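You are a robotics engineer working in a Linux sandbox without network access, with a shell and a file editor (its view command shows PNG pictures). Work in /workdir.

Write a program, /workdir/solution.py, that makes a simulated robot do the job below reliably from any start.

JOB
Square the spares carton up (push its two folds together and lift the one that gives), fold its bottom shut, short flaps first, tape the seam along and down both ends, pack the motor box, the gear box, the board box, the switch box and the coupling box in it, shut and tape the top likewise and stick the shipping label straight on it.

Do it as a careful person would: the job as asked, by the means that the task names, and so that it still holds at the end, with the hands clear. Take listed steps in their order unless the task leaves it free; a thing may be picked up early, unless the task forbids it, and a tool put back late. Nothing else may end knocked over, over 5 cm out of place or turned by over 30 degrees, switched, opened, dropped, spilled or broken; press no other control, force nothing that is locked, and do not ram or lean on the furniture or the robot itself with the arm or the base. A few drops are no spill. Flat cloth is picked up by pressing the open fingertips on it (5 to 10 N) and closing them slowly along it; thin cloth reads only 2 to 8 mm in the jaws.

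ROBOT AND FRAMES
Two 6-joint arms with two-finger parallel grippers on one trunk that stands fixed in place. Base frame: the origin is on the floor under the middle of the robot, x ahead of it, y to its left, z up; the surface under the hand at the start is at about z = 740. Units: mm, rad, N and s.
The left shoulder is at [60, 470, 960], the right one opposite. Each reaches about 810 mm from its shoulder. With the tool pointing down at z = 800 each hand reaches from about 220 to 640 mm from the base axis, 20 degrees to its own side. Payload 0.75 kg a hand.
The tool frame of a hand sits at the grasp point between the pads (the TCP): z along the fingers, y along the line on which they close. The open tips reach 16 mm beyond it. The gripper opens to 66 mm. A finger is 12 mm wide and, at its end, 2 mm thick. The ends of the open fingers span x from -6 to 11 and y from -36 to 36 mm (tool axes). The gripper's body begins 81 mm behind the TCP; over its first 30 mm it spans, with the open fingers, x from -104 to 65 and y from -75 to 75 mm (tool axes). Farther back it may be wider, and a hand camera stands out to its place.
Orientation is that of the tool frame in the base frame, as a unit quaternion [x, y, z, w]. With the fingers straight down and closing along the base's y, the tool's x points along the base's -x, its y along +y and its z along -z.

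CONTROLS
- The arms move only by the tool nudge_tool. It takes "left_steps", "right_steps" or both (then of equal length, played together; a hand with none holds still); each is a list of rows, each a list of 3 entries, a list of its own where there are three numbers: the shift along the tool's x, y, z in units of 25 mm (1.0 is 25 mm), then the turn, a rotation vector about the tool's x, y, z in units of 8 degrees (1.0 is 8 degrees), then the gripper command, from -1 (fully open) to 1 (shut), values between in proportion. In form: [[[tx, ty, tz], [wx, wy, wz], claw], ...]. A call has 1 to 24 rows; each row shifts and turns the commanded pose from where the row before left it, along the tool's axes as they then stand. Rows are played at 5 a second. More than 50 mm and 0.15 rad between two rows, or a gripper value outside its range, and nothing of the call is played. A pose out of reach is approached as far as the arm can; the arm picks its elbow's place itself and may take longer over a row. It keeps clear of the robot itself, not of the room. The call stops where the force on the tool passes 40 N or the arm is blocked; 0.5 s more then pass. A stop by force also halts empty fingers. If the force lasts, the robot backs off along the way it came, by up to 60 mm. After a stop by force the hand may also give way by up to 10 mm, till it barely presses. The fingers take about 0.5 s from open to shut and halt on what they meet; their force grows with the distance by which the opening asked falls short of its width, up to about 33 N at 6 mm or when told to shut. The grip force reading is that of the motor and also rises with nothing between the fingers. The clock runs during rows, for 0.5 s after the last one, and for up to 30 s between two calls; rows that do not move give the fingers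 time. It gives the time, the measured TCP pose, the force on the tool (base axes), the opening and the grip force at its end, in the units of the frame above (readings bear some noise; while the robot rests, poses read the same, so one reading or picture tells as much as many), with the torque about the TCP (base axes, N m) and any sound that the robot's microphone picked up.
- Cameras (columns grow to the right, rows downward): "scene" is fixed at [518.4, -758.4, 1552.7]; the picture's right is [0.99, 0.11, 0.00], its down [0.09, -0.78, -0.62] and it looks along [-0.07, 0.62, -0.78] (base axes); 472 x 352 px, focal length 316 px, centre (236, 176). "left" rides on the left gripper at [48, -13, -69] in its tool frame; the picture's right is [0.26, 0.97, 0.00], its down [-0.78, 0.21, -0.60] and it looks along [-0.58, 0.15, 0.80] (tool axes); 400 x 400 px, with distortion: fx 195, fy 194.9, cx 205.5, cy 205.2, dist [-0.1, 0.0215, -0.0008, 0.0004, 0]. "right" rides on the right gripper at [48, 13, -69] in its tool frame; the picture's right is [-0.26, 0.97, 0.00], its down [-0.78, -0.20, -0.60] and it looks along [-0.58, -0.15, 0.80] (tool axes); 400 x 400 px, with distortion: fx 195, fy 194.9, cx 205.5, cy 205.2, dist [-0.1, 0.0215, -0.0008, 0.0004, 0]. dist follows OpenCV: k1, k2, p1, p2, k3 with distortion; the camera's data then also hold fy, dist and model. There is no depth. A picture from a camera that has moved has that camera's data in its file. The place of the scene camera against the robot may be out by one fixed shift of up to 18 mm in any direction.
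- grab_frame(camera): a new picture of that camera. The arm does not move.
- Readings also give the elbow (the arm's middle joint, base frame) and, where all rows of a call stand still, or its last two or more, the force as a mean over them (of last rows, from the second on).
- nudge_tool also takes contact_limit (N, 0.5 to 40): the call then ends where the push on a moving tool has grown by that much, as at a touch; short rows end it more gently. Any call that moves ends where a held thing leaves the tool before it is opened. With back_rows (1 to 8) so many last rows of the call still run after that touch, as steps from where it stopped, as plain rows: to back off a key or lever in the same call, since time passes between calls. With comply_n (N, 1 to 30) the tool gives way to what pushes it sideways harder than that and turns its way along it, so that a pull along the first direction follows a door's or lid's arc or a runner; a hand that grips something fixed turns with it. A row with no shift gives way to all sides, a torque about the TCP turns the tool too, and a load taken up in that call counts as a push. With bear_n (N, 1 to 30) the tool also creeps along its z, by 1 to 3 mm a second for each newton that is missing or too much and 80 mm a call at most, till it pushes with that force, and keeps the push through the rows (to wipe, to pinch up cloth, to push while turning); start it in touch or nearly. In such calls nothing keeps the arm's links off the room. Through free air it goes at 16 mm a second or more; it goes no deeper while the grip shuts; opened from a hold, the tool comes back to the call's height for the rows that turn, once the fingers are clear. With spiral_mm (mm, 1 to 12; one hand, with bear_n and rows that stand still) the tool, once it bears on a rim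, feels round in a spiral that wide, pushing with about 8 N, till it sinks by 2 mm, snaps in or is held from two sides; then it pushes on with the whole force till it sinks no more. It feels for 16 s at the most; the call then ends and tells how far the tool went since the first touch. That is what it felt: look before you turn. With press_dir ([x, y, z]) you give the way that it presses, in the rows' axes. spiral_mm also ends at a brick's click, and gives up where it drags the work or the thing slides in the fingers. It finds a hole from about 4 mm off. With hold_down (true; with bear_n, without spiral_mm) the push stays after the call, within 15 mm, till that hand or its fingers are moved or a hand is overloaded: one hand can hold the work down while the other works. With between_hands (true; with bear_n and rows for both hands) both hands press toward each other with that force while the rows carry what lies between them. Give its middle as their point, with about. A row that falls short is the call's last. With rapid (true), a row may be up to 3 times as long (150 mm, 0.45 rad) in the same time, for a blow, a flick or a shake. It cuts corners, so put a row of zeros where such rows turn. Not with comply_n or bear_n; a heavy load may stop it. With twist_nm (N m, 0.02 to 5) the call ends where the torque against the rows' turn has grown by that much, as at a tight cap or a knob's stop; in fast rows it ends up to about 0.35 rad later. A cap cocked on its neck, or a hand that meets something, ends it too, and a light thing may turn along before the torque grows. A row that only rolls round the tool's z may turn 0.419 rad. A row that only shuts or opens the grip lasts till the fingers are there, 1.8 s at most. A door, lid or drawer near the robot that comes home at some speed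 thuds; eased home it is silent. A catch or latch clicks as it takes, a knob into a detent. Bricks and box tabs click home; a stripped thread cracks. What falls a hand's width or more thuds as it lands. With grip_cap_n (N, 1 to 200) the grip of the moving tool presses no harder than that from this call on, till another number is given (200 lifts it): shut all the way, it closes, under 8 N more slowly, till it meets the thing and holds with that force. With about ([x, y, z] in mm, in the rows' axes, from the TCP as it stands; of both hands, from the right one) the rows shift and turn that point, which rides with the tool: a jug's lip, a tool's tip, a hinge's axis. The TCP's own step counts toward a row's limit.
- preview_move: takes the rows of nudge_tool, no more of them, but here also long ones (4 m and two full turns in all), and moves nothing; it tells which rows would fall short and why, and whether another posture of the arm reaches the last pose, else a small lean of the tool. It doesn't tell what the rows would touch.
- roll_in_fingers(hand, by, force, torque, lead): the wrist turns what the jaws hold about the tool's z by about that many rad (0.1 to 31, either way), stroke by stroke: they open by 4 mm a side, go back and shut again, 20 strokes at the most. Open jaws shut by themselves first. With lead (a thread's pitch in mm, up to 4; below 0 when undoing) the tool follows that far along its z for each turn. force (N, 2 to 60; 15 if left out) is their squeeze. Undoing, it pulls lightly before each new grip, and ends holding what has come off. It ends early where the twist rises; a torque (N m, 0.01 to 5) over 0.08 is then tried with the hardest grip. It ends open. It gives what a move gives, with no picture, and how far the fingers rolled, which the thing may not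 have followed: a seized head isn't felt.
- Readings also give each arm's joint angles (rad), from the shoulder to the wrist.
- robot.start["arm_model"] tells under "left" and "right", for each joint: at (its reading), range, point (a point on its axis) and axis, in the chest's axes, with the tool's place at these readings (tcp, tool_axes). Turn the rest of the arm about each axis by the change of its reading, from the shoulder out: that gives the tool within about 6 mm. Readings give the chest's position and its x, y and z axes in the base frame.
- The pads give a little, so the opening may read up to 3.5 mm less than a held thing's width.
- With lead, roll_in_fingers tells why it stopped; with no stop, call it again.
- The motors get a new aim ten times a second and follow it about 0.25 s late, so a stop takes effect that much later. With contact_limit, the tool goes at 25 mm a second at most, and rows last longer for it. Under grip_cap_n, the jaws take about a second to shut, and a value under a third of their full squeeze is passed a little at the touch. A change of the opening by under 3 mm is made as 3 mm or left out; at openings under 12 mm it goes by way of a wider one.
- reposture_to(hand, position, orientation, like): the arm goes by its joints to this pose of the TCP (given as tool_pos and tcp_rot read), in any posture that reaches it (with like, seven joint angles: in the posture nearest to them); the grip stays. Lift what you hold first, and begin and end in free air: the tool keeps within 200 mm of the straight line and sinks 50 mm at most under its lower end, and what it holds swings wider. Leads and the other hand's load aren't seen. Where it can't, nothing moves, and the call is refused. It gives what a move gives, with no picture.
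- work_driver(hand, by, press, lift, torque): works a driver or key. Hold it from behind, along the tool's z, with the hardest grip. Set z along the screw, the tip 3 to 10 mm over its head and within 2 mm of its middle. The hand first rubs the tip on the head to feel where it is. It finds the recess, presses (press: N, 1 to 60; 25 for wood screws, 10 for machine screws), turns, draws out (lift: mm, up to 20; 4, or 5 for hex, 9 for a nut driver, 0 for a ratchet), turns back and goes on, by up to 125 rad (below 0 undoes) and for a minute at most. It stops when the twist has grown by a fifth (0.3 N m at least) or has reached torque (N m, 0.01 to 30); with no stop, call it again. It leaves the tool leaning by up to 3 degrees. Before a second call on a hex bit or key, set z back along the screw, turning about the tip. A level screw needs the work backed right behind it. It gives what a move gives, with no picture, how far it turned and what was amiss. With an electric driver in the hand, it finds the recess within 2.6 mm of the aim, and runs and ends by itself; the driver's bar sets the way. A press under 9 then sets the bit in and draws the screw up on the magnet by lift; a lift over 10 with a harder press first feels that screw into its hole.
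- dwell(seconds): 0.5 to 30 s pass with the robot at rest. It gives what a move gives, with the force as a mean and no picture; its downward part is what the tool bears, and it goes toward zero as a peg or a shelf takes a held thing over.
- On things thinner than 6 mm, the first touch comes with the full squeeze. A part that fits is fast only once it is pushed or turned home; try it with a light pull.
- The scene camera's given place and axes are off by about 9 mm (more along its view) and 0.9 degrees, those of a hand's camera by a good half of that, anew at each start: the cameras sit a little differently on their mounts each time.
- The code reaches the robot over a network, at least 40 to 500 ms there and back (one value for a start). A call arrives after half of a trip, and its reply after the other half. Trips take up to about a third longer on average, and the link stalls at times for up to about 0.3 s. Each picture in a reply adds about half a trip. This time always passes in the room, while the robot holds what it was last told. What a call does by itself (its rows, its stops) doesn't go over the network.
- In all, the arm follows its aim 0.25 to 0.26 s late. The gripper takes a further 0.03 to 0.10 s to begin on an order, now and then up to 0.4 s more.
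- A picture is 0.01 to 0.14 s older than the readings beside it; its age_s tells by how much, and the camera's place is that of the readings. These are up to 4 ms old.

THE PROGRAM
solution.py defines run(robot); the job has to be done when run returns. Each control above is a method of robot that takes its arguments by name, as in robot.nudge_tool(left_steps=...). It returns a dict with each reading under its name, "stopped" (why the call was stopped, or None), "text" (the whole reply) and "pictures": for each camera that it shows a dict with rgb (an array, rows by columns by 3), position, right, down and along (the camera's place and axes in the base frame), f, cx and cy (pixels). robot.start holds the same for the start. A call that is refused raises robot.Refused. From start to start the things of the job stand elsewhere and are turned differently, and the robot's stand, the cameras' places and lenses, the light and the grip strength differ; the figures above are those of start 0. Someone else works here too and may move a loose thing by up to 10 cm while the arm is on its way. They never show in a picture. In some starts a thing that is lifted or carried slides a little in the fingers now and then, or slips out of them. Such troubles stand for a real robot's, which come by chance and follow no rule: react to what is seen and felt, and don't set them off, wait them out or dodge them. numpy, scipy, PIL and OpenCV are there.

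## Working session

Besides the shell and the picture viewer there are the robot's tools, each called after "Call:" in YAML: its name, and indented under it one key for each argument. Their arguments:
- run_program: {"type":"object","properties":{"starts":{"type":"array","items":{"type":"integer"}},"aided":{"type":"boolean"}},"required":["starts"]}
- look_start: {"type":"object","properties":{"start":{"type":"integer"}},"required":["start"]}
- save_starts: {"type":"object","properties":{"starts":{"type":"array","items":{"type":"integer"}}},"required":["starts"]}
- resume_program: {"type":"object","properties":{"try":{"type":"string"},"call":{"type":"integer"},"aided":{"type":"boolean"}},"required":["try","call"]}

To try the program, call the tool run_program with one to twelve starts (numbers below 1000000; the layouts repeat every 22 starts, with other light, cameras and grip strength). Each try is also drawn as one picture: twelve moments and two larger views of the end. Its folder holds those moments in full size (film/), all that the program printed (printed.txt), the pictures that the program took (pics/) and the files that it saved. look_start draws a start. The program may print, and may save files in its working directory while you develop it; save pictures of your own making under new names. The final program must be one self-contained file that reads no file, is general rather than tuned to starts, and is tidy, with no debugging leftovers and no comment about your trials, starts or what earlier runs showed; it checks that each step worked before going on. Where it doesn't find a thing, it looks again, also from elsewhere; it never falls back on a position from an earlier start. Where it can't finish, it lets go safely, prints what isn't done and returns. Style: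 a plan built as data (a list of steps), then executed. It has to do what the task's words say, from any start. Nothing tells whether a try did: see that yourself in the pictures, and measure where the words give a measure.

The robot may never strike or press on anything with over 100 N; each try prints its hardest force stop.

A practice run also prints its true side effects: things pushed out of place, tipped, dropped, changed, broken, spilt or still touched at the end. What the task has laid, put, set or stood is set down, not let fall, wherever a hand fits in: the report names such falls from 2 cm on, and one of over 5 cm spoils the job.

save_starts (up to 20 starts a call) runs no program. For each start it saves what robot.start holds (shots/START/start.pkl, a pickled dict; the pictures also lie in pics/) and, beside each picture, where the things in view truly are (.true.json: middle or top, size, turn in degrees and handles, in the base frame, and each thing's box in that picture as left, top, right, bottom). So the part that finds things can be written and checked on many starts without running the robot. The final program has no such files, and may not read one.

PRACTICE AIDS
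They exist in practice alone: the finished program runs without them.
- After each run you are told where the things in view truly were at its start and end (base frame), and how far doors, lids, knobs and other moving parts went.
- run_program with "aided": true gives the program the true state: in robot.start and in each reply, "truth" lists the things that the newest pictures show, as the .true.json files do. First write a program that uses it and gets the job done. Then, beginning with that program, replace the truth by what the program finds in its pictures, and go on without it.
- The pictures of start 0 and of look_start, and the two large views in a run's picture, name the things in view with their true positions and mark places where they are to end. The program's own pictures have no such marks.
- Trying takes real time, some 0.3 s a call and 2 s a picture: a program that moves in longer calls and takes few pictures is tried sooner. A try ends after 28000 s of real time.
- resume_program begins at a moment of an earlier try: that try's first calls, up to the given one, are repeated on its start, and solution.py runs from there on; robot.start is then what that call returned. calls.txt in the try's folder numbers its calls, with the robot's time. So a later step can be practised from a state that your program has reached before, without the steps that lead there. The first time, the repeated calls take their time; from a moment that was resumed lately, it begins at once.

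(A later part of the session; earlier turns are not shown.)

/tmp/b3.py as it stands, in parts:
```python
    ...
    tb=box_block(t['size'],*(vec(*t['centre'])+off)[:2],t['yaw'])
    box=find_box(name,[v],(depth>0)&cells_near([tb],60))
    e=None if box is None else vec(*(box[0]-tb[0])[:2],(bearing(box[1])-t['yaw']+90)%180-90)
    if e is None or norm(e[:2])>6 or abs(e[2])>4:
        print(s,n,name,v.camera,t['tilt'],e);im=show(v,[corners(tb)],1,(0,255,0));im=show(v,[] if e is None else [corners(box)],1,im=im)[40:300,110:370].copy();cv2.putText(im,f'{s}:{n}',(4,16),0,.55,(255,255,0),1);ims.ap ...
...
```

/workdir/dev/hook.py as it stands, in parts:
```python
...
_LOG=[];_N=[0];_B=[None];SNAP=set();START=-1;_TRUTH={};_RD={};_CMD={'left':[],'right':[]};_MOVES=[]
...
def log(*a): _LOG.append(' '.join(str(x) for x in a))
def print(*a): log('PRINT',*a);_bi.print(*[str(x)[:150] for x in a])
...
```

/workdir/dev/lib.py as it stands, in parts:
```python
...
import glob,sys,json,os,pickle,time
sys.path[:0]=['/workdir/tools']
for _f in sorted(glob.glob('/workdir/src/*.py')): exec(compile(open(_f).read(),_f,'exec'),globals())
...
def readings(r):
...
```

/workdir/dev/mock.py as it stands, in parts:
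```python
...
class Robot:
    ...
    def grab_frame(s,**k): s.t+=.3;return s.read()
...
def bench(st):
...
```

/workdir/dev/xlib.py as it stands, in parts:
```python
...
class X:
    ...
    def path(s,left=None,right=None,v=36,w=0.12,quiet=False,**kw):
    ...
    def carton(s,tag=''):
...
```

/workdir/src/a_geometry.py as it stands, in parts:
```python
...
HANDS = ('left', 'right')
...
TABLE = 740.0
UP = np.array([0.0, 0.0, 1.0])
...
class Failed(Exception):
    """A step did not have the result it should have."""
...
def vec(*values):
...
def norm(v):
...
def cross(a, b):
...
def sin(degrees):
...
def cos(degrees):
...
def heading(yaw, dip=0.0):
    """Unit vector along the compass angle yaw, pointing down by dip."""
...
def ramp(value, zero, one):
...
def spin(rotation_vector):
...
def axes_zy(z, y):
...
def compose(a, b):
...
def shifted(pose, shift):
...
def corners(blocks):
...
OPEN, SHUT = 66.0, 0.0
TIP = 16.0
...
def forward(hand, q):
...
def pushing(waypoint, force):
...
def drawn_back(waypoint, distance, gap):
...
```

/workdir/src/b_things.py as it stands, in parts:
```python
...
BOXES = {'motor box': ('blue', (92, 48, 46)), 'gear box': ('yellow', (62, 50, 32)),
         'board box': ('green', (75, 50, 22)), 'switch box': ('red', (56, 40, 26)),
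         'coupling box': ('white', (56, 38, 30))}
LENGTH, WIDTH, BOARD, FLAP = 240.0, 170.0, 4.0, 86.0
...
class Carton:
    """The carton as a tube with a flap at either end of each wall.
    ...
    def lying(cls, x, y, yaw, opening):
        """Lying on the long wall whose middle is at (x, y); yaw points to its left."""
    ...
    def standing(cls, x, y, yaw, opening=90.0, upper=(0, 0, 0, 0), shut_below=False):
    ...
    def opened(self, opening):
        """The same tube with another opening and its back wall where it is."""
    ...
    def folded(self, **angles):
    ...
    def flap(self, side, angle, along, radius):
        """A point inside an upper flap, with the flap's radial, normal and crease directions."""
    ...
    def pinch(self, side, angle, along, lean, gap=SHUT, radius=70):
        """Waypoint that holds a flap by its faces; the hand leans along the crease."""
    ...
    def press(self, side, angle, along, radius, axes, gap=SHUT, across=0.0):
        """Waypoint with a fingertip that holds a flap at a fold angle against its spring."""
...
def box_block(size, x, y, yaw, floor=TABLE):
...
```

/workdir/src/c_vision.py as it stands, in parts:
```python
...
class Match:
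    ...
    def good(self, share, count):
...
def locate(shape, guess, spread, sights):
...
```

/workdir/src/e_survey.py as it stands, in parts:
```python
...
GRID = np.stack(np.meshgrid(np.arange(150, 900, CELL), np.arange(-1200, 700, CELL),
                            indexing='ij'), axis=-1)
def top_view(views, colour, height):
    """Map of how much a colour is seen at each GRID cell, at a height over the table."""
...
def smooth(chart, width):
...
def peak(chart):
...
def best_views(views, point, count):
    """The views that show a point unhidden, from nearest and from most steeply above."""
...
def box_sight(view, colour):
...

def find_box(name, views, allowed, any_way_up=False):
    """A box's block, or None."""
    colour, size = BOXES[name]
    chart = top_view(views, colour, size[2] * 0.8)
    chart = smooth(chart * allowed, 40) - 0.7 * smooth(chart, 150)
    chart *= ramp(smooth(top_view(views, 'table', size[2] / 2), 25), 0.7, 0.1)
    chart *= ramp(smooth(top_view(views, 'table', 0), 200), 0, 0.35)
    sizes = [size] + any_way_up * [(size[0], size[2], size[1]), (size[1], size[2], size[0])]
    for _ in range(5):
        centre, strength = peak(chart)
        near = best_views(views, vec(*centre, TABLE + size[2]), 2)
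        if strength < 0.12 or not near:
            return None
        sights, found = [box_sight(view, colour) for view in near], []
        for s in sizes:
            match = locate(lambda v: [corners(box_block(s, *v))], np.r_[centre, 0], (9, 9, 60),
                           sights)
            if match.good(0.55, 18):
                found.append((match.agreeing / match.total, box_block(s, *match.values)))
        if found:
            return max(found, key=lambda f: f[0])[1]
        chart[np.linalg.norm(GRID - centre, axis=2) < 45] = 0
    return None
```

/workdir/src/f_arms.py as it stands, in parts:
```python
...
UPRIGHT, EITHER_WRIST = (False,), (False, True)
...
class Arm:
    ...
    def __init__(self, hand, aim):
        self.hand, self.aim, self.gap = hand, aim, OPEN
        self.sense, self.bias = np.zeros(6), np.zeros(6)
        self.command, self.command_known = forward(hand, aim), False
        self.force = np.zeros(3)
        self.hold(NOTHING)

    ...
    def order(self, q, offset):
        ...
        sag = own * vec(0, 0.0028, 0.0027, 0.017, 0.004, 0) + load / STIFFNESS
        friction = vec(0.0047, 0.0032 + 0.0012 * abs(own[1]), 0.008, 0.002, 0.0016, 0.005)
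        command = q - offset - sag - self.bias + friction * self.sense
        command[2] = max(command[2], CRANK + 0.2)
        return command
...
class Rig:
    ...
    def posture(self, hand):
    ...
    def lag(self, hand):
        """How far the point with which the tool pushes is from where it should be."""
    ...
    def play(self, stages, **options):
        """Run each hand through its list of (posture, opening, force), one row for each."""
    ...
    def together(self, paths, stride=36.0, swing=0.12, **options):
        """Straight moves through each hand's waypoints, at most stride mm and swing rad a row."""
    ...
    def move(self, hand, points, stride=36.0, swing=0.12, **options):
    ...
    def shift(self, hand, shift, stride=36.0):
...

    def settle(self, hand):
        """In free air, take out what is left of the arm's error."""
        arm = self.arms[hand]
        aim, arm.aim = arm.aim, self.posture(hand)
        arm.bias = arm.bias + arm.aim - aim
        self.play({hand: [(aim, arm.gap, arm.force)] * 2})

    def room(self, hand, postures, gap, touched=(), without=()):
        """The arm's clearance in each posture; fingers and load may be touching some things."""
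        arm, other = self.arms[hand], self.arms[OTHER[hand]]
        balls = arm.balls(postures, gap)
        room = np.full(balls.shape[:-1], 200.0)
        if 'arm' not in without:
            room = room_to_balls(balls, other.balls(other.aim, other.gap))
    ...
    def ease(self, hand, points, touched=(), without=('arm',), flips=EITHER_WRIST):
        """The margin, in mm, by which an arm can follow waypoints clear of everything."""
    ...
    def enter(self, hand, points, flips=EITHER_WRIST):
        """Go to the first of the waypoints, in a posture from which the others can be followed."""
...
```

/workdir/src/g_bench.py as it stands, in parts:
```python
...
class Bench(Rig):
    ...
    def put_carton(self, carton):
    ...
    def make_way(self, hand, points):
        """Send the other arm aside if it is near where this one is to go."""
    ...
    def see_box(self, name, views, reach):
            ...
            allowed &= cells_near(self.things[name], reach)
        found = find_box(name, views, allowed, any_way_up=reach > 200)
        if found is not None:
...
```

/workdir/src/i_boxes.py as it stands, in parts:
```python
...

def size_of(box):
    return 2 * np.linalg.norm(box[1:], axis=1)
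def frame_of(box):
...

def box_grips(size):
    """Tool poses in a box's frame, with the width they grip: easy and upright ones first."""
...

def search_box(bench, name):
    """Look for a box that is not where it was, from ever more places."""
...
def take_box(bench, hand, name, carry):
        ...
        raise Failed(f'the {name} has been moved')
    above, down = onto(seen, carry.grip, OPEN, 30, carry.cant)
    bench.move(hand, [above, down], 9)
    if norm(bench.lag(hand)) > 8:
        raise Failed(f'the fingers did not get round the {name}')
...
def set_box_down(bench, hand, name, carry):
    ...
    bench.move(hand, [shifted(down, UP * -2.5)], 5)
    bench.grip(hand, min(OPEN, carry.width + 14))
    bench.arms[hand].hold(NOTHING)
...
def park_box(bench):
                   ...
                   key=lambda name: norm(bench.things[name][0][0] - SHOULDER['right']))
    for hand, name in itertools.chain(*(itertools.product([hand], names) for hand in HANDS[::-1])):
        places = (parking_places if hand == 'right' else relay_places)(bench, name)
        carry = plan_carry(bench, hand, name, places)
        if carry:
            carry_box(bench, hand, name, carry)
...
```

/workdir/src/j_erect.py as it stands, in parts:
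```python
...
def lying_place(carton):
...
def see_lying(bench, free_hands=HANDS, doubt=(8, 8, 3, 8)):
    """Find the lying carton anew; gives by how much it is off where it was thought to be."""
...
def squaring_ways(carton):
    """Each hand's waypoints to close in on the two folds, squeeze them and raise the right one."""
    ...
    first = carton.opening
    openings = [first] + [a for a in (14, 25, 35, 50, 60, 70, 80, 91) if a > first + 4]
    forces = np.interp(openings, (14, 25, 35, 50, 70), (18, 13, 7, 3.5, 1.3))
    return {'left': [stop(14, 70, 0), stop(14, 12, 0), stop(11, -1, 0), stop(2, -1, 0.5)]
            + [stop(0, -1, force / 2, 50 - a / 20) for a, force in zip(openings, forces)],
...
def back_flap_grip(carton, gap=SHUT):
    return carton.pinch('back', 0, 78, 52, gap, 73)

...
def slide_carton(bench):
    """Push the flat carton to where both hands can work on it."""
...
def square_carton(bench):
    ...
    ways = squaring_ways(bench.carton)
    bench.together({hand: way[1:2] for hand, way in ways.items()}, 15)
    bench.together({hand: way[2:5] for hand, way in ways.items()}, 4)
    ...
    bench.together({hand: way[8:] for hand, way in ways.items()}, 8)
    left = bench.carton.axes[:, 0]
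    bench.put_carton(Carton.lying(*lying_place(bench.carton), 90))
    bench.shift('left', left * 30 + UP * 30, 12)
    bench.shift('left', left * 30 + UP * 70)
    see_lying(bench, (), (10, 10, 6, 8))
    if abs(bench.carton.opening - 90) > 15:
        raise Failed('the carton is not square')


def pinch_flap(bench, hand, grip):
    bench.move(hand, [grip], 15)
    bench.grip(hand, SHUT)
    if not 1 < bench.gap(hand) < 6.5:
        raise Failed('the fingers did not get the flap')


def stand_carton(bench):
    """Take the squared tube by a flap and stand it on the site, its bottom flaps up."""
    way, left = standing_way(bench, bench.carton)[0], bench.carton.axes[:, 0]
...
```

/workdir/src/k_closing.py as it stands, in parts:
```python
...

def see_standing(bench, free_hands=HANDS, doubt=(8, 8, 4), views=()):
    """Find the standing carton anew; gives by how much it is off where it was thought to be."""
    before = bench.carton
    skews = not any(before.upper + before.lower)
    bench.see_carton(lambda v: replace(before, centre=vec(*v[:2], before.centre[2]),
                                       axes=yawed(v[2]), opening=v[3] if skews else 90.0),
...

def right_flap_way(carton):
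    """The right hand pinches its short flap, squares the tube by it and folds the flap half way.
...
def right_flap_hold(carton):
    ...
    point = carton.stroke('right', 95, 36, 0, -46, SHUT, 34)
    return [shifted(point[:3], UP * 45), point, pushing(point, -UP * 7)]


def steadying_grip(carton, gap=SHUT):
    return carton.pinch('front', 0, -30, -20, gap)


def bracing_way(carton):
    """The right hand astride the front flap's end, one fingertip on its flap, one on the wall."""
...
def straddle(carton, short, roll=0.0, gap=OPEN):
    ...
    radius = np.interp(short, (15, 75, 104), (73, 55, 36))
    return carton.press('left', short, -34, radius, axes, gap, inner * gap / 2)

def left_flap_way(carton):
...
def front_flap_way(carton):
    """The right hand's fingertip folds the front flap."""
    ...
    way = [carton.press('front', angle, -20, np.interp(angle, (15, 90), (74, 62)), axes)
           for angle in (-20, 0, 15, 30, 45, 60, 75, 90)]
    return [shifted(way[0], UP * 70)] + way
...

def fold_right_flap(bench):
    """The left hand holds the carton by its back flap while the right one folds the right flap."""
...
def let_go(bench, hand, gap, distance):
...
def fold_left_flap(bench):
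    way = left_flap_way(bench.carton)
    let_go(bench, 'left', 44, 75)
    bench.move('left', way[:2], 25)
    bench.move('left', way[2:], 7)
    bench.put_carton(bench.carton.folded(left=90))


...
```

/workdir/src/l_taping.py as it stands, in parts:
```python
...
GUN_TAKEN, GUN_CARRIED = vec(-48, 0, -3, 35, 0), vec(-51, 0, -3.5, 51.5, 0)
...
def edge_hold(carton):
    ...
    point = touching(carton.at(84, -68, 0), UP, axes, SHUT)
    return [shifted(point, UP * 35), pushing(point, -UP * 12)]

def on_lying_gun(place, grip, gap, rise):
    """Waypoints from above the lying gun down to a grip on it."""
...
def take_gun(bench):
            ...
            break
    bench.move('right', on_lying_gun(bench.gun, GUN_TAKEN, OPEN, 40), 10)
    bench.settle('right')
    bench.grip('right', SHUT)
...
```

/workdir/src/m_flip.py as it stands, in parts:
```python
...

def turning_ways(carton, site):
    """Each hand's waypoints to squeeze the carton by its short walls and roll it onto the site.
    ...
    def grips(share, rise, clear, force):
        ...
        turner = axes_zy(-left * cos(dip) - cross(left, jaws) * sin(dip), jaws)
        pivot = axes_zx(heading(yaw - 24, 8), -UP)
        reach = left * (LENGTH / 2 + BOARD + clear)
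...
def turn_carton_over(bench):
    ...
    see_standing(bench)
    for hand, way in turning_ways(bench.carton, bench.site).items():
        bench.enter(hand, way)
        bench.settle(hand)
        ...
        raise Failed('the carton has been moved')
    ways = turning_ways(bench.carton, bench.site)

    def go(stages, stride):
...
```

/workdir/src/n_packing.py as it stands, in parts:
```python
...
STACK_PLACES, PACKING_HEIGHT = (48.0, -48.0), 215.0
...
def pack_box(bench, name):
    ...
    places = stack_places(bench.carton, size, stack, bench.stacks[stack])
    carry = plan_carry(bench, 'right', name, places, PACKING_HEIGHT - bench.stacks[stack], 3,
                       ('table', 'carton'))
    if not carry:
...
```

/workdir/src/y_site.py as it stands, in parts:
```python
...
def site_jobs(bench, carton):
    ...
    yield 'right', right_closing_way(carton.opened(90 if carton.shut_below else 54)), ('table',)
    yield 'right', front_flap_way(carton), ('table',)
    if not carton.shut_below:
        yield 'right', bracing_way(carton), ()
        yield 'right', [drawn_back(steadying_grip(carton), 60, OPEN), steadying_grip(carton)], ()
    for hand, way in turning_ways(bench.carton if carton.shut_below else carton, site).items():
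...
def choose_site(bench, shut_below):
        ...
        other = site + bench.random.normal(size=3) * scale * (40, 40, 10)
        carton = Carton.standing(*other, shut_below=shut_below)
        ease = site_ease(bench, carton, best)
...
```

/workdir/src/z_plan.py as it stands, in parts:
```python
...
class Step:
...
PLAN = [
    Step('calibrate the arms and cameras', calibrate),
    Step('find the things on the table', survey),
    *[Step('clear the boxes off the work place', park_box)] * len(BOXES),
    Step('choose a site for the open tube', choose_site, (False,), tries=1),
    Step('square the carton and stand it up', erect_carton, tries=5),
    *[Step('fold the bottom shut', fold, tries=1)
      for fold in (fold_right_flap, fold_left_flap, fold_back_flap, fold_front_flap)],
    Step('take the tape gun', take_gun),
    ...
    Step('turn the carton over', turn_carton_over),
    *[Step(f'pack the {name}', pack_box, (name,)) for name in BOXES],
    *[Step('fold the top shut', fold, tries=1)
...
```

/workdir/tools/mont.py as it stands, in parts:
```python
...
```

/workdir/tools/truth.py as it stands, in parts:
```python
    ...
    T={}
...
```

```bash
cd /workdir; cat tools/e.py; cat > /tmp/ed1.py <<'E'
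import sys;sys.path.insert(0,'/workdir/tools')
from e import *
sub('f_',"""        self.sense, self.bias = np.zeros(6), np.zeros(6)
        self.command, self.command_known = forward(hand, aim), False
""","""        self.sense, self.bias, self.friction = np.zeros((3, 6))
        self.command, self.command_known = forward(hand, aim), False
""")
sub('f_',"""        friction = vec(0.0047, 0.0032 + 0.0012 * abs(own[1]), 0.008, 0.002, 0.0016, 0.005)
        command = q - offset - sag - self.bias + friction * self.sense
""","""        self.friction = vec(0.0047, 0.0032 + 0.0012 * abs(own[1]), 0.008, 0.002, 0.0016, 0.005)
        command = q - offset - sag - self.bias + self.friction * self.sense
""")
between('f_',"    def settle(self, hand):","    def room(self, hand",'''    def settle(self, hand):
        """In free air, take out the arm's error; what friction cannot account for is its bias."""
        arm = self.arms[hand]
        for _ in range(3):
            if norm(self.lag(hand)) < 1.5:
                return
            error = self.posture(hand) - arm.aim
            strain = error - arm.friction * arm.sense
            arm.bias = arm.bias + strain - np.clip(strain, -arm.friction, arm.friction)
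            arm.sense = -np.sign(error)
            self.play({hand: [(arm.aim, arm.gap, arm.force)] * 2})

''')
between('e_',"def find_box(name","        chart[np.linalg.norm(GRID - centre",'''def find_box(name, views, allowed, any_way_up=False):
    """A box's block, or None."""
    colour, size = BOXES[name]
    chart = top_view(views, colour, size[2] * 0.8)
    chart = smooth(chart * allowed, 40) - 0.7 * smooth(chart, 150)
    chart *= ramp(smooth(top_view(views, 'table', size[2] / 2), 25), 0.7, 0.1)
    chart *= ramp(smooth(top_view(views, 'table', 0), 200), 0, 0.35)
    sizes = [size] + any_way_up * [(size[0], size[2], size[1]), (size[1], size[2], size[0])]
    for _ in range(5):
        centre, strength = peak(chart)
        near = best_views(views, vec(*centre, TABLE + size[2]), 2)
        if strength < 0.12 or not near:
            return None
        sights, found = [box_sight(view, colour) for view in near], []
        for s in sizes:
            match = locate(lambda v: [corners(box_block(s, *v))], np.r_[centre, 0], (9, 9, 60),
                           sights)
            if match.good(0.55, 18) or match.good(0.4, 55):
                found.append((match.agreeing / match.total + 0.12 * (s == size),
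                              box_block(s, *match.values)))
        if found:
            return max(found, key=lambda f: f[0])[1]
''')
sub('g_',"any_way_up=reach > 200","any_way_up=name in self.things")
between('i_',"def box_grips(size):","def search_box",'''def box_grips(size, widest):
    """Tool poses in a box's frame, with the width they grip: upright ones first."""
    leans = (0, 12, -12, 24, -24, 34, -34, 44, -44, 54, -54)
    for lean, side, sign in itertools.product(leans, (1, 0), (1, -1)):
        if size[side] < widest:
            jaws = np.eye(3)[side] * sign
            axes = axes_zy(cross(UP, jaws) * sin(lean) - UP * cos(lean), jaws)
            height = max(size[2] - 20, 5.5 + TIP * cos(lean) + 6 * abs(sin(lean)))
            yield (UP * (height - size[2] / 2), axes), size[side]


def onto(box, grip, gap, rise, cant=0.0):
    """Waypoints from above a box down to a grip on it; cant tips the jaws' line."""
    position, level = compose(frame_of(box), grip)
    axes = spin(cross(level[:, 1], UP) * np.radians(cant)) @ level
    position = position + UP * abs(cant) * 0.35 - level[:, 1] * (level[:, 1] @ axes[:, 2]) * TIP
    return [(position + UP * rise, axes, gap), (position, axes, gap)]


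@dataclass
class Carry:
    """How a box is to be gripped, and where it is to be set down from how high."""
    grip: tuple
    width: float
    cant: float
    place: np.ndarray
    rise: float


def plan_carry(bench, hand, name, places, styles=GRIP_STYLES, rise=60.0, leeway=6.0,
               touched=('table',)):
    """The easiest grip with which the box can go to the first of the places, or None."""
    box, without = bench.things[name][0], ('arm', name)
    for widest, cants in styles:
        grips = [(grip, width, cant) for grip, width in box_grips(size_of(box), widest)
                 for cant in cants
                 if bench.ease(hand, onto(box, grip, OPEN, 70, cant), ['table'], without, UPRIGHT) > 4]
        for (grip, width, cant), place in itertools.product(grips, places):
            above, down = onto(place, grip, loosened(width), rise)
            sway = cross(down[1][:, 1], UP) * 9
            way = [above, down, shifted(down, sway), shifted(down, -sway)]
            if bench.ease(hand, way, touched, without, UPRIGHT) > leeway:
                return Carry(grip, width, cant, place, rise)
    return None


''')
sub('i_',"def size_of(box):",'''# The widest side to grip and the cants to try, from the safest kind of grip to the riskiest.
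GRIP_STYLES = ((53, (0,)), (53, (10, -10)), (58, (0,)), (63, (0,)))


def loosened(width):
    """The opening that lets a box go; a change by under 3 mm from it to OPEN would be left out."""
    return OPEN if width > 53 else min(width + 13, OPEN - 4)


def size_of(box):''')
sub('i_',"""    above, down = onto(seen, carry.grip, OPEN, 30, carry.cant)
    bench.move(hand, [above, down], 9)
""","""    above, down = onto(seen, carry.grip, OPEN, 44, carry.cant)
    bench.move(hand, [above], 9)
    bench.settle(hand)
    bench.move(hand, [down], 11)
""")
sub('i_',"bench.grip(hand, min(OPEN, carry.width + 14))","bench.grip(hand, loosened(carry.width))")
sub('i_',"""    for hand, name in itertools.chain(*(itertools.product([hand], names) for hand in HANDS[::-1])):
        places = (parking_places if hand == 'right' else relay_places)(bench, name)
        carry = plan_carry(bench, hand, name, places)
""","""    for style, hand, name in itertools.product(GRIP_STYLES, HANDS[::-1], names):
        places = (parking_places if hand == 'right' else relay_places)(bench, name)
        carry = plan_carry(bench, hand, name, places, [style])
""")
sub('n_',"""    carry = plan_carry(bench, 'right', name, places, PACKING_HEIGHT - bench.stacks[stack], 3,
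                       ('table', 'carton'))""","""    carry = plan_carry(bench, 'right', name, places, GRIP_STYLES,
                       PACKING_HEIGHT - bench.stacks[stack], 3, ('table', 'carton'))""")
E
python /tmp/ed1.py; sed -i 's/cells_near(\[tb\],60))/cells_near([tb],60),True)/; s/norm(e\[:2\])>6/norm(e[:2])>8 or abs(size_of(box)[2]-t["size"][2])>1 or t["tilt"]>5/' /tmp/b3.py; time python /tmp/b3.py; cat dev/mock.py; python - <<'E'
import sys;sys.path.insert(0,'/workdir/dev')
from lib import *
for s in (0,3,7): print([(t['name'],t['now']) for t in readings(f'102_start{s}')[3].get('truth',[]) or readings(f'102_start{s}')[2]['truth'] if 'now' in t and 'wall' in t['name']])
E
```

```text
def sub(f,a,b,c=1):
    f=f if '/' in f else [x for x in __import__('glob').glob('/workdir/src/*.py') if x.split('/')[-1].startswith(f)][0]
    s=open(f).read();assert a in s,(f,a);open(f,'w').write(s.replace(a,b) if c==0 else s.replace(a,b,c))
def between(f,a,b,new):
    f=f if '/' in f else [x for x in __import__('glob').glob('/workdir/src/*.py') if x.split('/')[-1].startswith(f)][0]
    s=open(f).read();i=s.index(a);j=s.index(b,i) if b else len(s);open(f,'w').write(s[:i]+new+s[j:])
1 48 motor box right 0 [-0.6 -0.4  0.2]
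1 130 gear box right 90 [-1.3  0.7 -1.8]
1 139 gear box right 90 [-0.4  0.9 -1. ]
6 113 motor box left 0 [ 1.3 -0.6 -0.5]
6 120 motor box left 0 [ 1.1 -1.  -0.5]
6 126 motor box left 0 [ 0.7 -1.  -0.5]
114 [2.1 2.1 0.4]
"kinematic dry run: the robot goes where it is told, vision returns the guess"
import sys;sys.path.insert(0,'/workdir/dev')
import lib
from lib import *
from truth import layout
ALL=pickle.load(open('/tmp/all.pkl','rb'))
class Refused(Exception): pass
class Robot:
    Refused=Refused
    def __init__(s,st): s.start=pickle.load(open(f'/workdir/shots/{st}/start.pkl','rb'));s.t=0;s.n=0;s.rep=0
    def read(s):
        r=dict(s.start,time=s.t,stopped=None,text='',heard='rip rip');s.n+=1
        for h,a in s.b.arms.items():
            r[f'{h}_joint angles']=np.insert(a.aim*MIRROR[h],2,0).tolist();r[f'{h}_finger_gap']=max(a.gap,s.width.get(h,3))
        return r
    width={}
    def nudge_tool(s,**k):
        n=max(len(v) for kk,v in k.items() if kk.endswith('steps'));s.t+=n*.2+.8
        for h,a in s.b.arms.items():
            if f'{h}_steps' in k:
                assert 1<=len(k[f'{h}_steps'])<=24
                d=norm(a.command[0]-a.pose[0])
                if d>55: print('   command',round(d),'off',h)
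        return s.read()
    def reposture_to(s,**k): s.t+=2.2;s.rep+=1;return s.read()
    def grab_frame(s,**k): s.t+=.3;return s.read()
def see(s,make,guess,spread,*a,**k): s.put_carton(make(vec(*guess)));s.robot.t+=.5;return vec(*guess)
Bench.see_carton=see
Bench.see_box=lambda s,*a:True
Rig.look=lambda s,*c:None
_take=take_box
def take_box(b,h,n,c): b.robot.width={h:c.width-1};_take(b,h,n,c)
lib.take_box=take_box
_carry=carry_box
def carry_box(b,*a): _carry(b,*a);b.robot.width={}
lib.carry_box=carry_box
def _lg(b): b.robot.width={'right':21};return 0
lib.see_lying_gun=_lg;lib.see_held_gun=lambda b:hold_gun(b.arms['right'],b.gun_grip)
_ret=return_gun
def return_gun(b): _ret(b);b.robot.width={}
for _s in PLAN:
    if _s.action is _ret: _s.action=return_gun
lib.see_fed_label=lib.see_laid_label=lambda b:None
def bench(st):
    r=Robot(st);b=r.b=Bench(r);b.__dict__.update(copy.deepcopy(ALL[st]));b.things.pop('unseen',None)
    c=layout(st)['spares carton'];b.put_carton(Carton.lying(*c['centre'][:2],c['yaw']+180,2));b.gun_home=b.gun
    for h in HANDS: b.rest(h)
    return b
if os.path.exists('/workdir/dev/mock2.py'): exec(open('/workdir/dev/mock2.py').read())
if __name__=='__main__':
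  for st in map(int,sys.argv[1:]) if sys.argv[1:] else ALL:
    b=bench(st);out=[]
    for step in PLAN[2:]:
        t,c=b.robot.t,time.time()
        try: step.action(b,*step.arguments)
        except Failed as e:
            import traceback;out.append(f'FAILED {step.purpose}: {e} '+' '.join(f'{f.name}:{f.lineno}' for f in traceback.extract_tb(e.__traceback__)[1:]));break
        out.append('%s %.0f/%.0f'%(step.action.__name__[:5],b.robot.t-t,time.time()-c))
    print(st,*out,'| total %.0f calls %d rep %d'%(b.robot.t,b.robot.n,b.robot.rep))
[('spares carton left wall', 2.0), ('spares carton back wall', 178.0)]
[('spares carton left wall', 2.0), ('spares carton back wall', 178.0), ('spares carton right wall', 2.0)]
[('spares carton left wall', 2.0), ('spares carton back wall', 178.0)]
real	0m16.757s
user	0m15.294s
sys	0m1.548s
```

```bash
cd /workdir; cat > /tmp/ed2.py <<'E'
import sys;sys.path.insert(0,'/workdir/tools')
from e import *
sub('j_',"""    openings = [first] + [a for a in (14, 25, 35, 50, 60, 70, 80, 91) if a > first + 4]
    forces = np.interp(openings, (14, 25, 35, 50, 70), (18, 13, 7, 3.5, 1.3))
""","""    openings = [first, max(first, 14)] + [a for a in (14, 25, 35, 50, 60, 70, 80, 91) if a > first]
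    forces = np.interp(openings, (14, 25, 35, 50, 70), (18, 14, 8, 3.5, 1.3))
    forces[:2] = np.minimum(forces[:2], 6)
""")
between('j_',"    bench.together({hand: way[1:2] for hand","    see_lying(bench, (), (10, 10, 6, 8))","""    left = bench.carton.axes[:, 0]

    def go(stages, stride):
        bench.together({hand: way[stages] for hand, way in ways.items()}, stride)

    go(np.s_[1:2], 15)
    go(np.s_[2:7], 4)
    if bench.lag('right') @ left > 28:
        raise Failed('the finger slid off the fold')
    go(np.s_[7:9], 7)
    if bench.lag('right') @ left < -9:
        go(np.s_[6:0:-1], 10)
        raise Failed('the fold did not give')
    go(np.s_[9:], 8)
    bench.put_carton(Carton.lying(*lying_place(bench.carton), 90))
    bench.shift('left', left * 26 + UP * 3, 10)
    bench.shift('left', left * 34 + UP * 97, 25)
""")
sub('j_',"return carton.pinch('back', 0, 78, 52, gap, 73)","return carton.pinch('back', carton.upper[3], 78, 52, gap, 73)")
sub('k_',"    skews = not any(before.upper + before.lower)\n","    skews = not before.shut_below and max(before.upper[2:]) <= 0\n")
sub('k_',"def see_standing(","FLARE = -8.0\n\n\ndef see_standing(")
sub('k_',"""def steadying_grip(carton, gap=SHUT):
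    return carton.pinch('front', 0, -30, -20, gap)


""","")
sub('k_',"def right_flap_way(carton):",'''def flared(carton, angle=FLARE):
    return carton.folded(front=angle, back=angle)


def front_flap_grip(carton, gap=SHUT):
    return carton.pinch('front', carton.upper[2], -30, -20, gap)


def flaring_ways(carton, site):
    """Each hand's waypoints to pinch a long flap, lift the carton onto the site and bend the flap."""
    placed = Carton.standing(*site, shut_below=carton.shut_below).opened(carton.opening)
    stages = [replace(tube, centre=tube.centre + UP * 9) for tube in (carton, placed)]
    stages += [flared(placed, angle) for angle in (0, -13, -26, FLARE)]
    return {hand: [drawn_back(grip(carton), 70, OPEN), grip(carton, OPEN)] + list(map(grip, stages))
            for hand, grip in zip(HANDS, (back_flap_grip, front_flap_grip))}


def right_flap_way(carton):''')
sub('k_',"""    return carton.press('left', short, -34, radius, axes, gap, inner * gap / 2)""",
"""    along = np.interp(short, (45, 88), (-48, -34))
    return carton.press('left', short, along, radius, axes, gap, inner * gap / 2)""")
sub('k_',"for angle in (-20, 0, 15, 30, 45, 60, 75, 90)]","for angle in (-30, -12, 0, 15, 30, 45, 60, 75, 90)]")
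sub('k_',"steadying_grip","front_flap_grip",0)
sub('y_',"steadying_grip","front_flap_grip",0)
sub('k_',"def fold_right_flap(bench):",'''def flare_long_flaps(bench):
    """Bend the long flaps outward, so that the short ones pass freely between them."""
    see_standing(bench)
    for hand, way in flaring_ways(bench.carton, bench.site).items():
        bench.make_way(hand, way)
        bench.enter(hand, way)
    if see_standing(bench, ()) > 20:
        raise Failed('the carton has been moved')
    ways = flaring_ways(bench.carton, bench.site)
    for hand, way in ways.items():
        pinch_flap(bench, hand, way[1])
    bench.together({hand: way[2:] for hand, way in ways.items()}, 7, 0.06)
    bench.put_carton(flared(Carton.standing(*bench.site, shut_below=bench.carton.shut_below))
                     .opened(bench.carton.opening))
    for hand in HANDS[::-1]:
        let_go(bench, hand, OPEN, 80)
    see_standing(bench)
    square = bench.carton.opened(90)
    if norm((vec(*square.centre[:2], square.yaw) - bench.site) * (1, 1, 3)) > 26:
        raise Failed('the carton does not stand on its site')


def fold_right_flap(bench):''')
sub('k_',"""    way = left_flap_way(bench.carton)
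    let_go(bench, 'left', 44, 75)
    bench.move('left', way[:2], 25)
""","""    let_go(bench, 'left', 44, 75)
    see_standing(bench, ())
    way = left_flap_way(bench.carton)
    bench.move('left', way[:2], 25)
""")
sub('k_',"    bench.put_carton(bench.carton.folded(left=90))","    bench.put_carton(bench.carton.opened(90).folded(left=90))")
sub('l_',"pushing(point, -UP * 12)]","pushing(point, -UP * 7)]")
sub('l_',"""    bench.move('right', on_lying_gun(bench.gun, GUN_TAKEN, OPEN, 40), 10)
""","""    if norm((bench.gun - bench.gun_home) * (1, 1, 2)) > 30:
        bench.gun_home = bench.gun
    bench.move('right', on_lying_gun(bench.gun, GUN_TAKEN, OPEN, 40), 10)
""")
sub('m_',"def turning_ways(carton, site):","def turning_ways(carton, site, slant=24):")
sub('m_',"heading(yaw - 24, 8)","heading(yaw - slant, 8)")
sub('m_',"""    for hand, way in turning_ways(bench.carton, bench.site).items():
""","""    slant = max((24, 32, 40), key=lambda slant: min(8, bench.ease(
        'right', turning_ways(bench.carton, bench.site, slant)['right'], (), ('arm', 'carton', 'table'))))
    for hand, way in turning_ways(bench.carton, bench.site, slant).items():
""")
sub('m_',"ways = turning_ways(bench.carton, bench.site)\n","ways = turning_ways(bench.carton, bench.site, slant)\n")
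sub('y_',"""    yield 'right', front_flap_way(carton), ('table',)
""","""    yield 'right', front_flap_way(carton), ('table',)
    for hand, way in flaring_ways(carton.opened(90 if carton.shut_below else 52), site).items():
        yield hand, way, ()
""")
sub('y_',"carton = Carton.standing(*other, shut_below=shut_below)","carton = flared(Carton.standing(*other, shut_below=shut_below))")
sub('z_',"park_box)] * len(BOXES)","park_box, tries=6)] * len(BOXES)")
sub('z_',"""tries=5),
    *[Step('fold the bottom""","""tries=6),
    Step('spread the long flaps', flare_long_flaps),
    *[Step('fold the bottom""")
sub('z_',"""    *[Step(f'pack the {name}', pack_box, (name,)) for name in BOXES],""","""    Step('spread the long flaps', flare_long_flaps),
    *[Step(f'pack the {name}', pack_box, (name,), tries=6) for name in BOXES],""")
E
python /tmp/ed2.py; sed -n '/^def square_carton/,/^def pinch_flap/p' src/j_erect.py; nproc; for s in 0 2 5 10; do (python dev/mock.py $s > /tmp/m$s.txt 2>&1 &) ; done; sleep 100; cat /tmp/m0.txt /tmp/m2.txt /tmp/m5.txt /tmp/m10.txt; cat /tmp/t57.py
```

```text
def square_carton(bench):
    """Push the two folds together and lift the right one till the walls stand square."""
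    slide_carton(bench)
    for hand, way in squaring_ways(bench.carton).items():
        bench.make_way(hand, way)
        bench.enter(hand, way)
    if see_lying(bench, ()) > 25:
        raise Failed('the carton has been moved')
    ways = squaring_ways(bench.carton)
    left = bench.carton.axes[:, 0]

    def go(stages, stride):
        bench.together({hand: way[stages] for hand, way in ways.items()}, stride)

    go(np.s_[1:2], 15)
    go(np.s_[2:7], 4)
    if bench.lag('right') @ left > 28:
        raise Failed('the finger slid off the fold')
    go(np.s_[7:9], 7)
    if bench.lag('right') @ left < -9:
        go(np.s_[6:0:-1], 10)
        raise Failed('the fold did not give')
    go(np.s_[9:], 8)
    bench.put_carton(Carton.lying(*lying_place(bench.carton), 90))
    bench.shift('left', left * 26 + UP * 3, 10)
    bench.shift('left', left * 34 + UP * 97, 25)
    see_lying(bench, (), (10, 10, 6, 8))
    if abs(bench.carton.opening - 90) > 15:
        raise Failed('the carton is not square')


def pinch_flap(bench, hand, grip):
2
   command 60 off right
0 park_ 23/0 park_ 28/0 park_ 51/1 park_ 51/1 park_ 29/1 choos 0/13 erect 68/3 flare 20/0 fold_ 45/0 fold_ 10/0 fold_ 23/0 fold_ 15/0 take_ 13/0 tape_ 18/0 tape_ 42/0 tape_ 19/0 retur 23/0 choos 0/14 turn_ 55/0 flare 23/0 pack_ 31/0 pack_ 31/0 pack_ 28/0 pack_ 30/0 pack_ 27/0 fold_ 31/0 fold_ 10/0 fold_ 17/0 fold_ 16/0 take_ 13/0 tape_ 18/0 tape_ 42/0 tape_ 19/0 retur 23/0 lay_l 56/1 press 49/0 | total 1008 calls 400 rep 6
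2 park_ 22/0 park_ 31/0 park_ 34/0 park_ 52/0 park_ 48/0 choos 0/15 erect 53/0 flare 21/0 fold_ 47/0 fold_ 10/0 fold_ 23/0 fold_ 15/0 take_ 13/0 tape_ 18/0 tape_ 42/0 tape_ 19/0 retur 23/0 choos 0/11 turn_ 56/1 flare 23/0 pack_ 31/0 pack_ 27/0 pack_ 29/0 pack_ 27/0 pack_ 28/0 fold_ 32/0 fold_ 10/0 fold_ 17/0 fold_ 16/0 take_ 13/0 tape_ 18/0 tape_ 42/0 tape_ 19/0 retur 23/0 lay_l 54/1 press 53/1 | total 997 calls 391 rep 4
5 park_ 22/0 park_ 29/0 park_ 29/0 park_ 52/0 park_ 52/0 choos 0/17 erect 66/2 flare 21/0 fold_ 44/0 fold_ 10/0 fold_ 23/0 fold_ 15/0 take_ 13/0 tape_ 18/0 tape_ 42/0 tape_ 19/0 retur 23/0 choos 0/13 turn_ 57/0 flare 23/0 pack_ 31/0 pack_ 30/0 pack_ 29/0 pack_ 30/0 pack_ 28/0 fold_ 32/0 fold_ 10/0 fold_ 17/0 fold_ 16/0 take_ 13/0 tape_ 18/0 tape_ 42/0 tape_ 19/0 retur 23/0 lay_l 54/0 press 49/0 | total 1006 calls 399 rep 4
   command 57 off right
10 park_ 23/0 park_ 30/0 park_ 30/1 park_ 65/1 park_ 55/1 choos 0/16 erect 69/3 flare 21/0 fold_ 44/0 fold_ 10/0 fold_ 23/0 fold_ 15/0 take_ 13/0 tape_ 18/0 tape_ 42/0 tape_ 19/0 retur 23/0 choos 0/29 turn_ 60/0 flare 23/0 pack_ 32/0 pack_ 29/0 pack_ 31/0 pack_ 31/0 pack_ 29/0 fold_ 31/0 fold_ 10/0 fold_ 17/0 fold_ 16/0 take_ 13/0 tape_ 17/0 tape_ 42/0 tape_ 19/0 retur 23/0 lay_l 56/1 press 50/0 | total 1036 calls 406 rep 6
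import sys;sys.path.insert(0,'/workdir/dev')
from mock import *
def jobs(b,c):
    o=[]
    for h,w,ig in site_jobs(b,c):
        if 'gun' in ig: hold_gun(b.arms[h],GUN_CARRIED)
        o.append('%s%.0f/%.0f'%(h[0],b.ease(h,w,(),('arm','carton',*ig),UPRIGHT if 'gun' in ig else EITHER_WRIST),b.path_through(h,w,UPRIGHT if 'gun' in ig else EITHER_WRIST)[1]));b.arms[h].hold(NOTHING)
    ob=b.loose(['carton'])
    return ' '.join(o)+' table %.0f room %.0f plat %.0f'%(cell_value(b.depth,corners(c.blocks()[:4]).reshape(-1,3)).min(),room_between(c.blocks(),ob),room_between(c.blocks(),[PLATFORM]))
if __name__=='__main__':
  for st in map(int,sys.argv[1:]) if sys.argv[1:] else ALL:
    b=bench(st)
    for n in BOXES: b.things.pop(n)
    for sb in(False,True):
        t=time.time()
        try: choose_site(b,sb)
        except Failed as e: print(st,sb,e);break
        c=Carton.standing(*b.site,shut_below=sb);print(st,sb,b.site,'ease %.0f'%site_ease(b,c,-999),jobs(b,c),'t%.0f'%(time.time()-t))
        b.put_carton(c.folded(left=90,right=90,front=90,back=90))
    P=label_pinches(b);print('     ',next(((m,*p[:2]) for m in(15,9,4) for p in [plan_label(b,P,m)] if p),None))
```

```bash
cd /workdir; sed -i 's/go(np.s_\[6:0:-1\], 10)/go(np.s_[5:0:-1], 10)/' src/j_erect.py; cp dev/x13.py dev/x14.py; cat >> dev/x14.py <<'E'
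def _open(bench):
    x=bench.robot.grab_frame(camera='scene');T={t['name']:t.get('now') for t in x['truth']}
    for k,f in(('left wall',lambda a:a),('right wall',lambda a:a),('back wall',lambda a:180-a)):
        if T.get('spares carton '+k) is not None: return f(T['spares carton '+k])
def trial(bench):
    slide_carton(bench)
    for hand, way in squaring_ways(bench.carton).items():
        bench.make_way(hand, way);bench.enter(hand, way)
    V=dict(A=(18,86,-1,0),B=(6,86,-1,0),C=(6,76,-1,0),D=(6,86,2.5,0),E=(6,96,-1,0),F=(6,76,2.5,3))
    names=list(V);names=names[START%6:]+names[:START%6]
    for name in names:
        if see_lying(bench,())>25: raise Failed('moved')
        f0,dip,la,ra=V[name];carton=bench.carton;left,yaw=carton.axes[:,0],carton.yaw;origin=vec(*lying_place(carton)[:2],TABLE);n=len(_LOG)
        def stop(clear,above,force):
            axes=axes_zy(heading(yaw+180,50),left);point=origin+left*(LENGTH/2+BOARD+clear)+UP*above
            return point-axes[:,2]*TIP,axes,SHUT,-left*force-UP*min(force,3)*(la<0)
        def lift(opening,clear,above,force):
            axes=axes_zy(heading(yaw+180,dip),left);fold=LENGTH/2+3+WIDTH*cos(opening)
            point=origin-left*(fold+clear)+UP*(max(WIDTH*sin(opening)-4,3)+above+ra)
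            return point-axes[:,2]*TIP,axes,SHUT,left*force
        W={'left':[stop(14,12,0),stop(11,la,0),stop(2,la,.5),stop(0,la,f0/2),stop(0,la,f0/2),stop(0,la,6),stop(0,la,7.5),stop(0,la,9),stop(0,la,3),stop(0,la,3)],
           'right':[lift(2,14,12,0),lift(2,12,0,0),lift(2,2,0,0),lift(2,0,0,f0),lift(8,0,0,f0),lift(8,0,0,12),lift(8,0,0,15),lift(8,0,0,18),lift(8,0,0,6),lift(2,0,0,6)]}
        go=lambda s,k:bench.together({h:w[s] for h,w in W.items()},k);out=[]
        go(np.s_[:1],15);go(np.s_[1:5],4);out.append(_open(bench))
        for i in((5,6,7) if f0<18 else(7,)): go(np.s_[i:i+1],4);out.append(_open(bench))
        lags=[bench.lag(h).round() for h in HANDS];go(np.s_[8:],8);go(np.s_[2::-1],8);del _LOG[n:];log('TRIAL',name,out,_open(bench),*lags)
    for h in HANDS: bench.shift(h,UP*60)
def experiment(start):
    i=[s.action for s in PLAN].index(erect_carton);PLAN.insert(i,Step('trial',trial,tries=2))
SNAP|={'flare_long_flaps','fold_left_flap'}
E
python dev/mk.py dev/x14.py
```

```text
2872 lines
```

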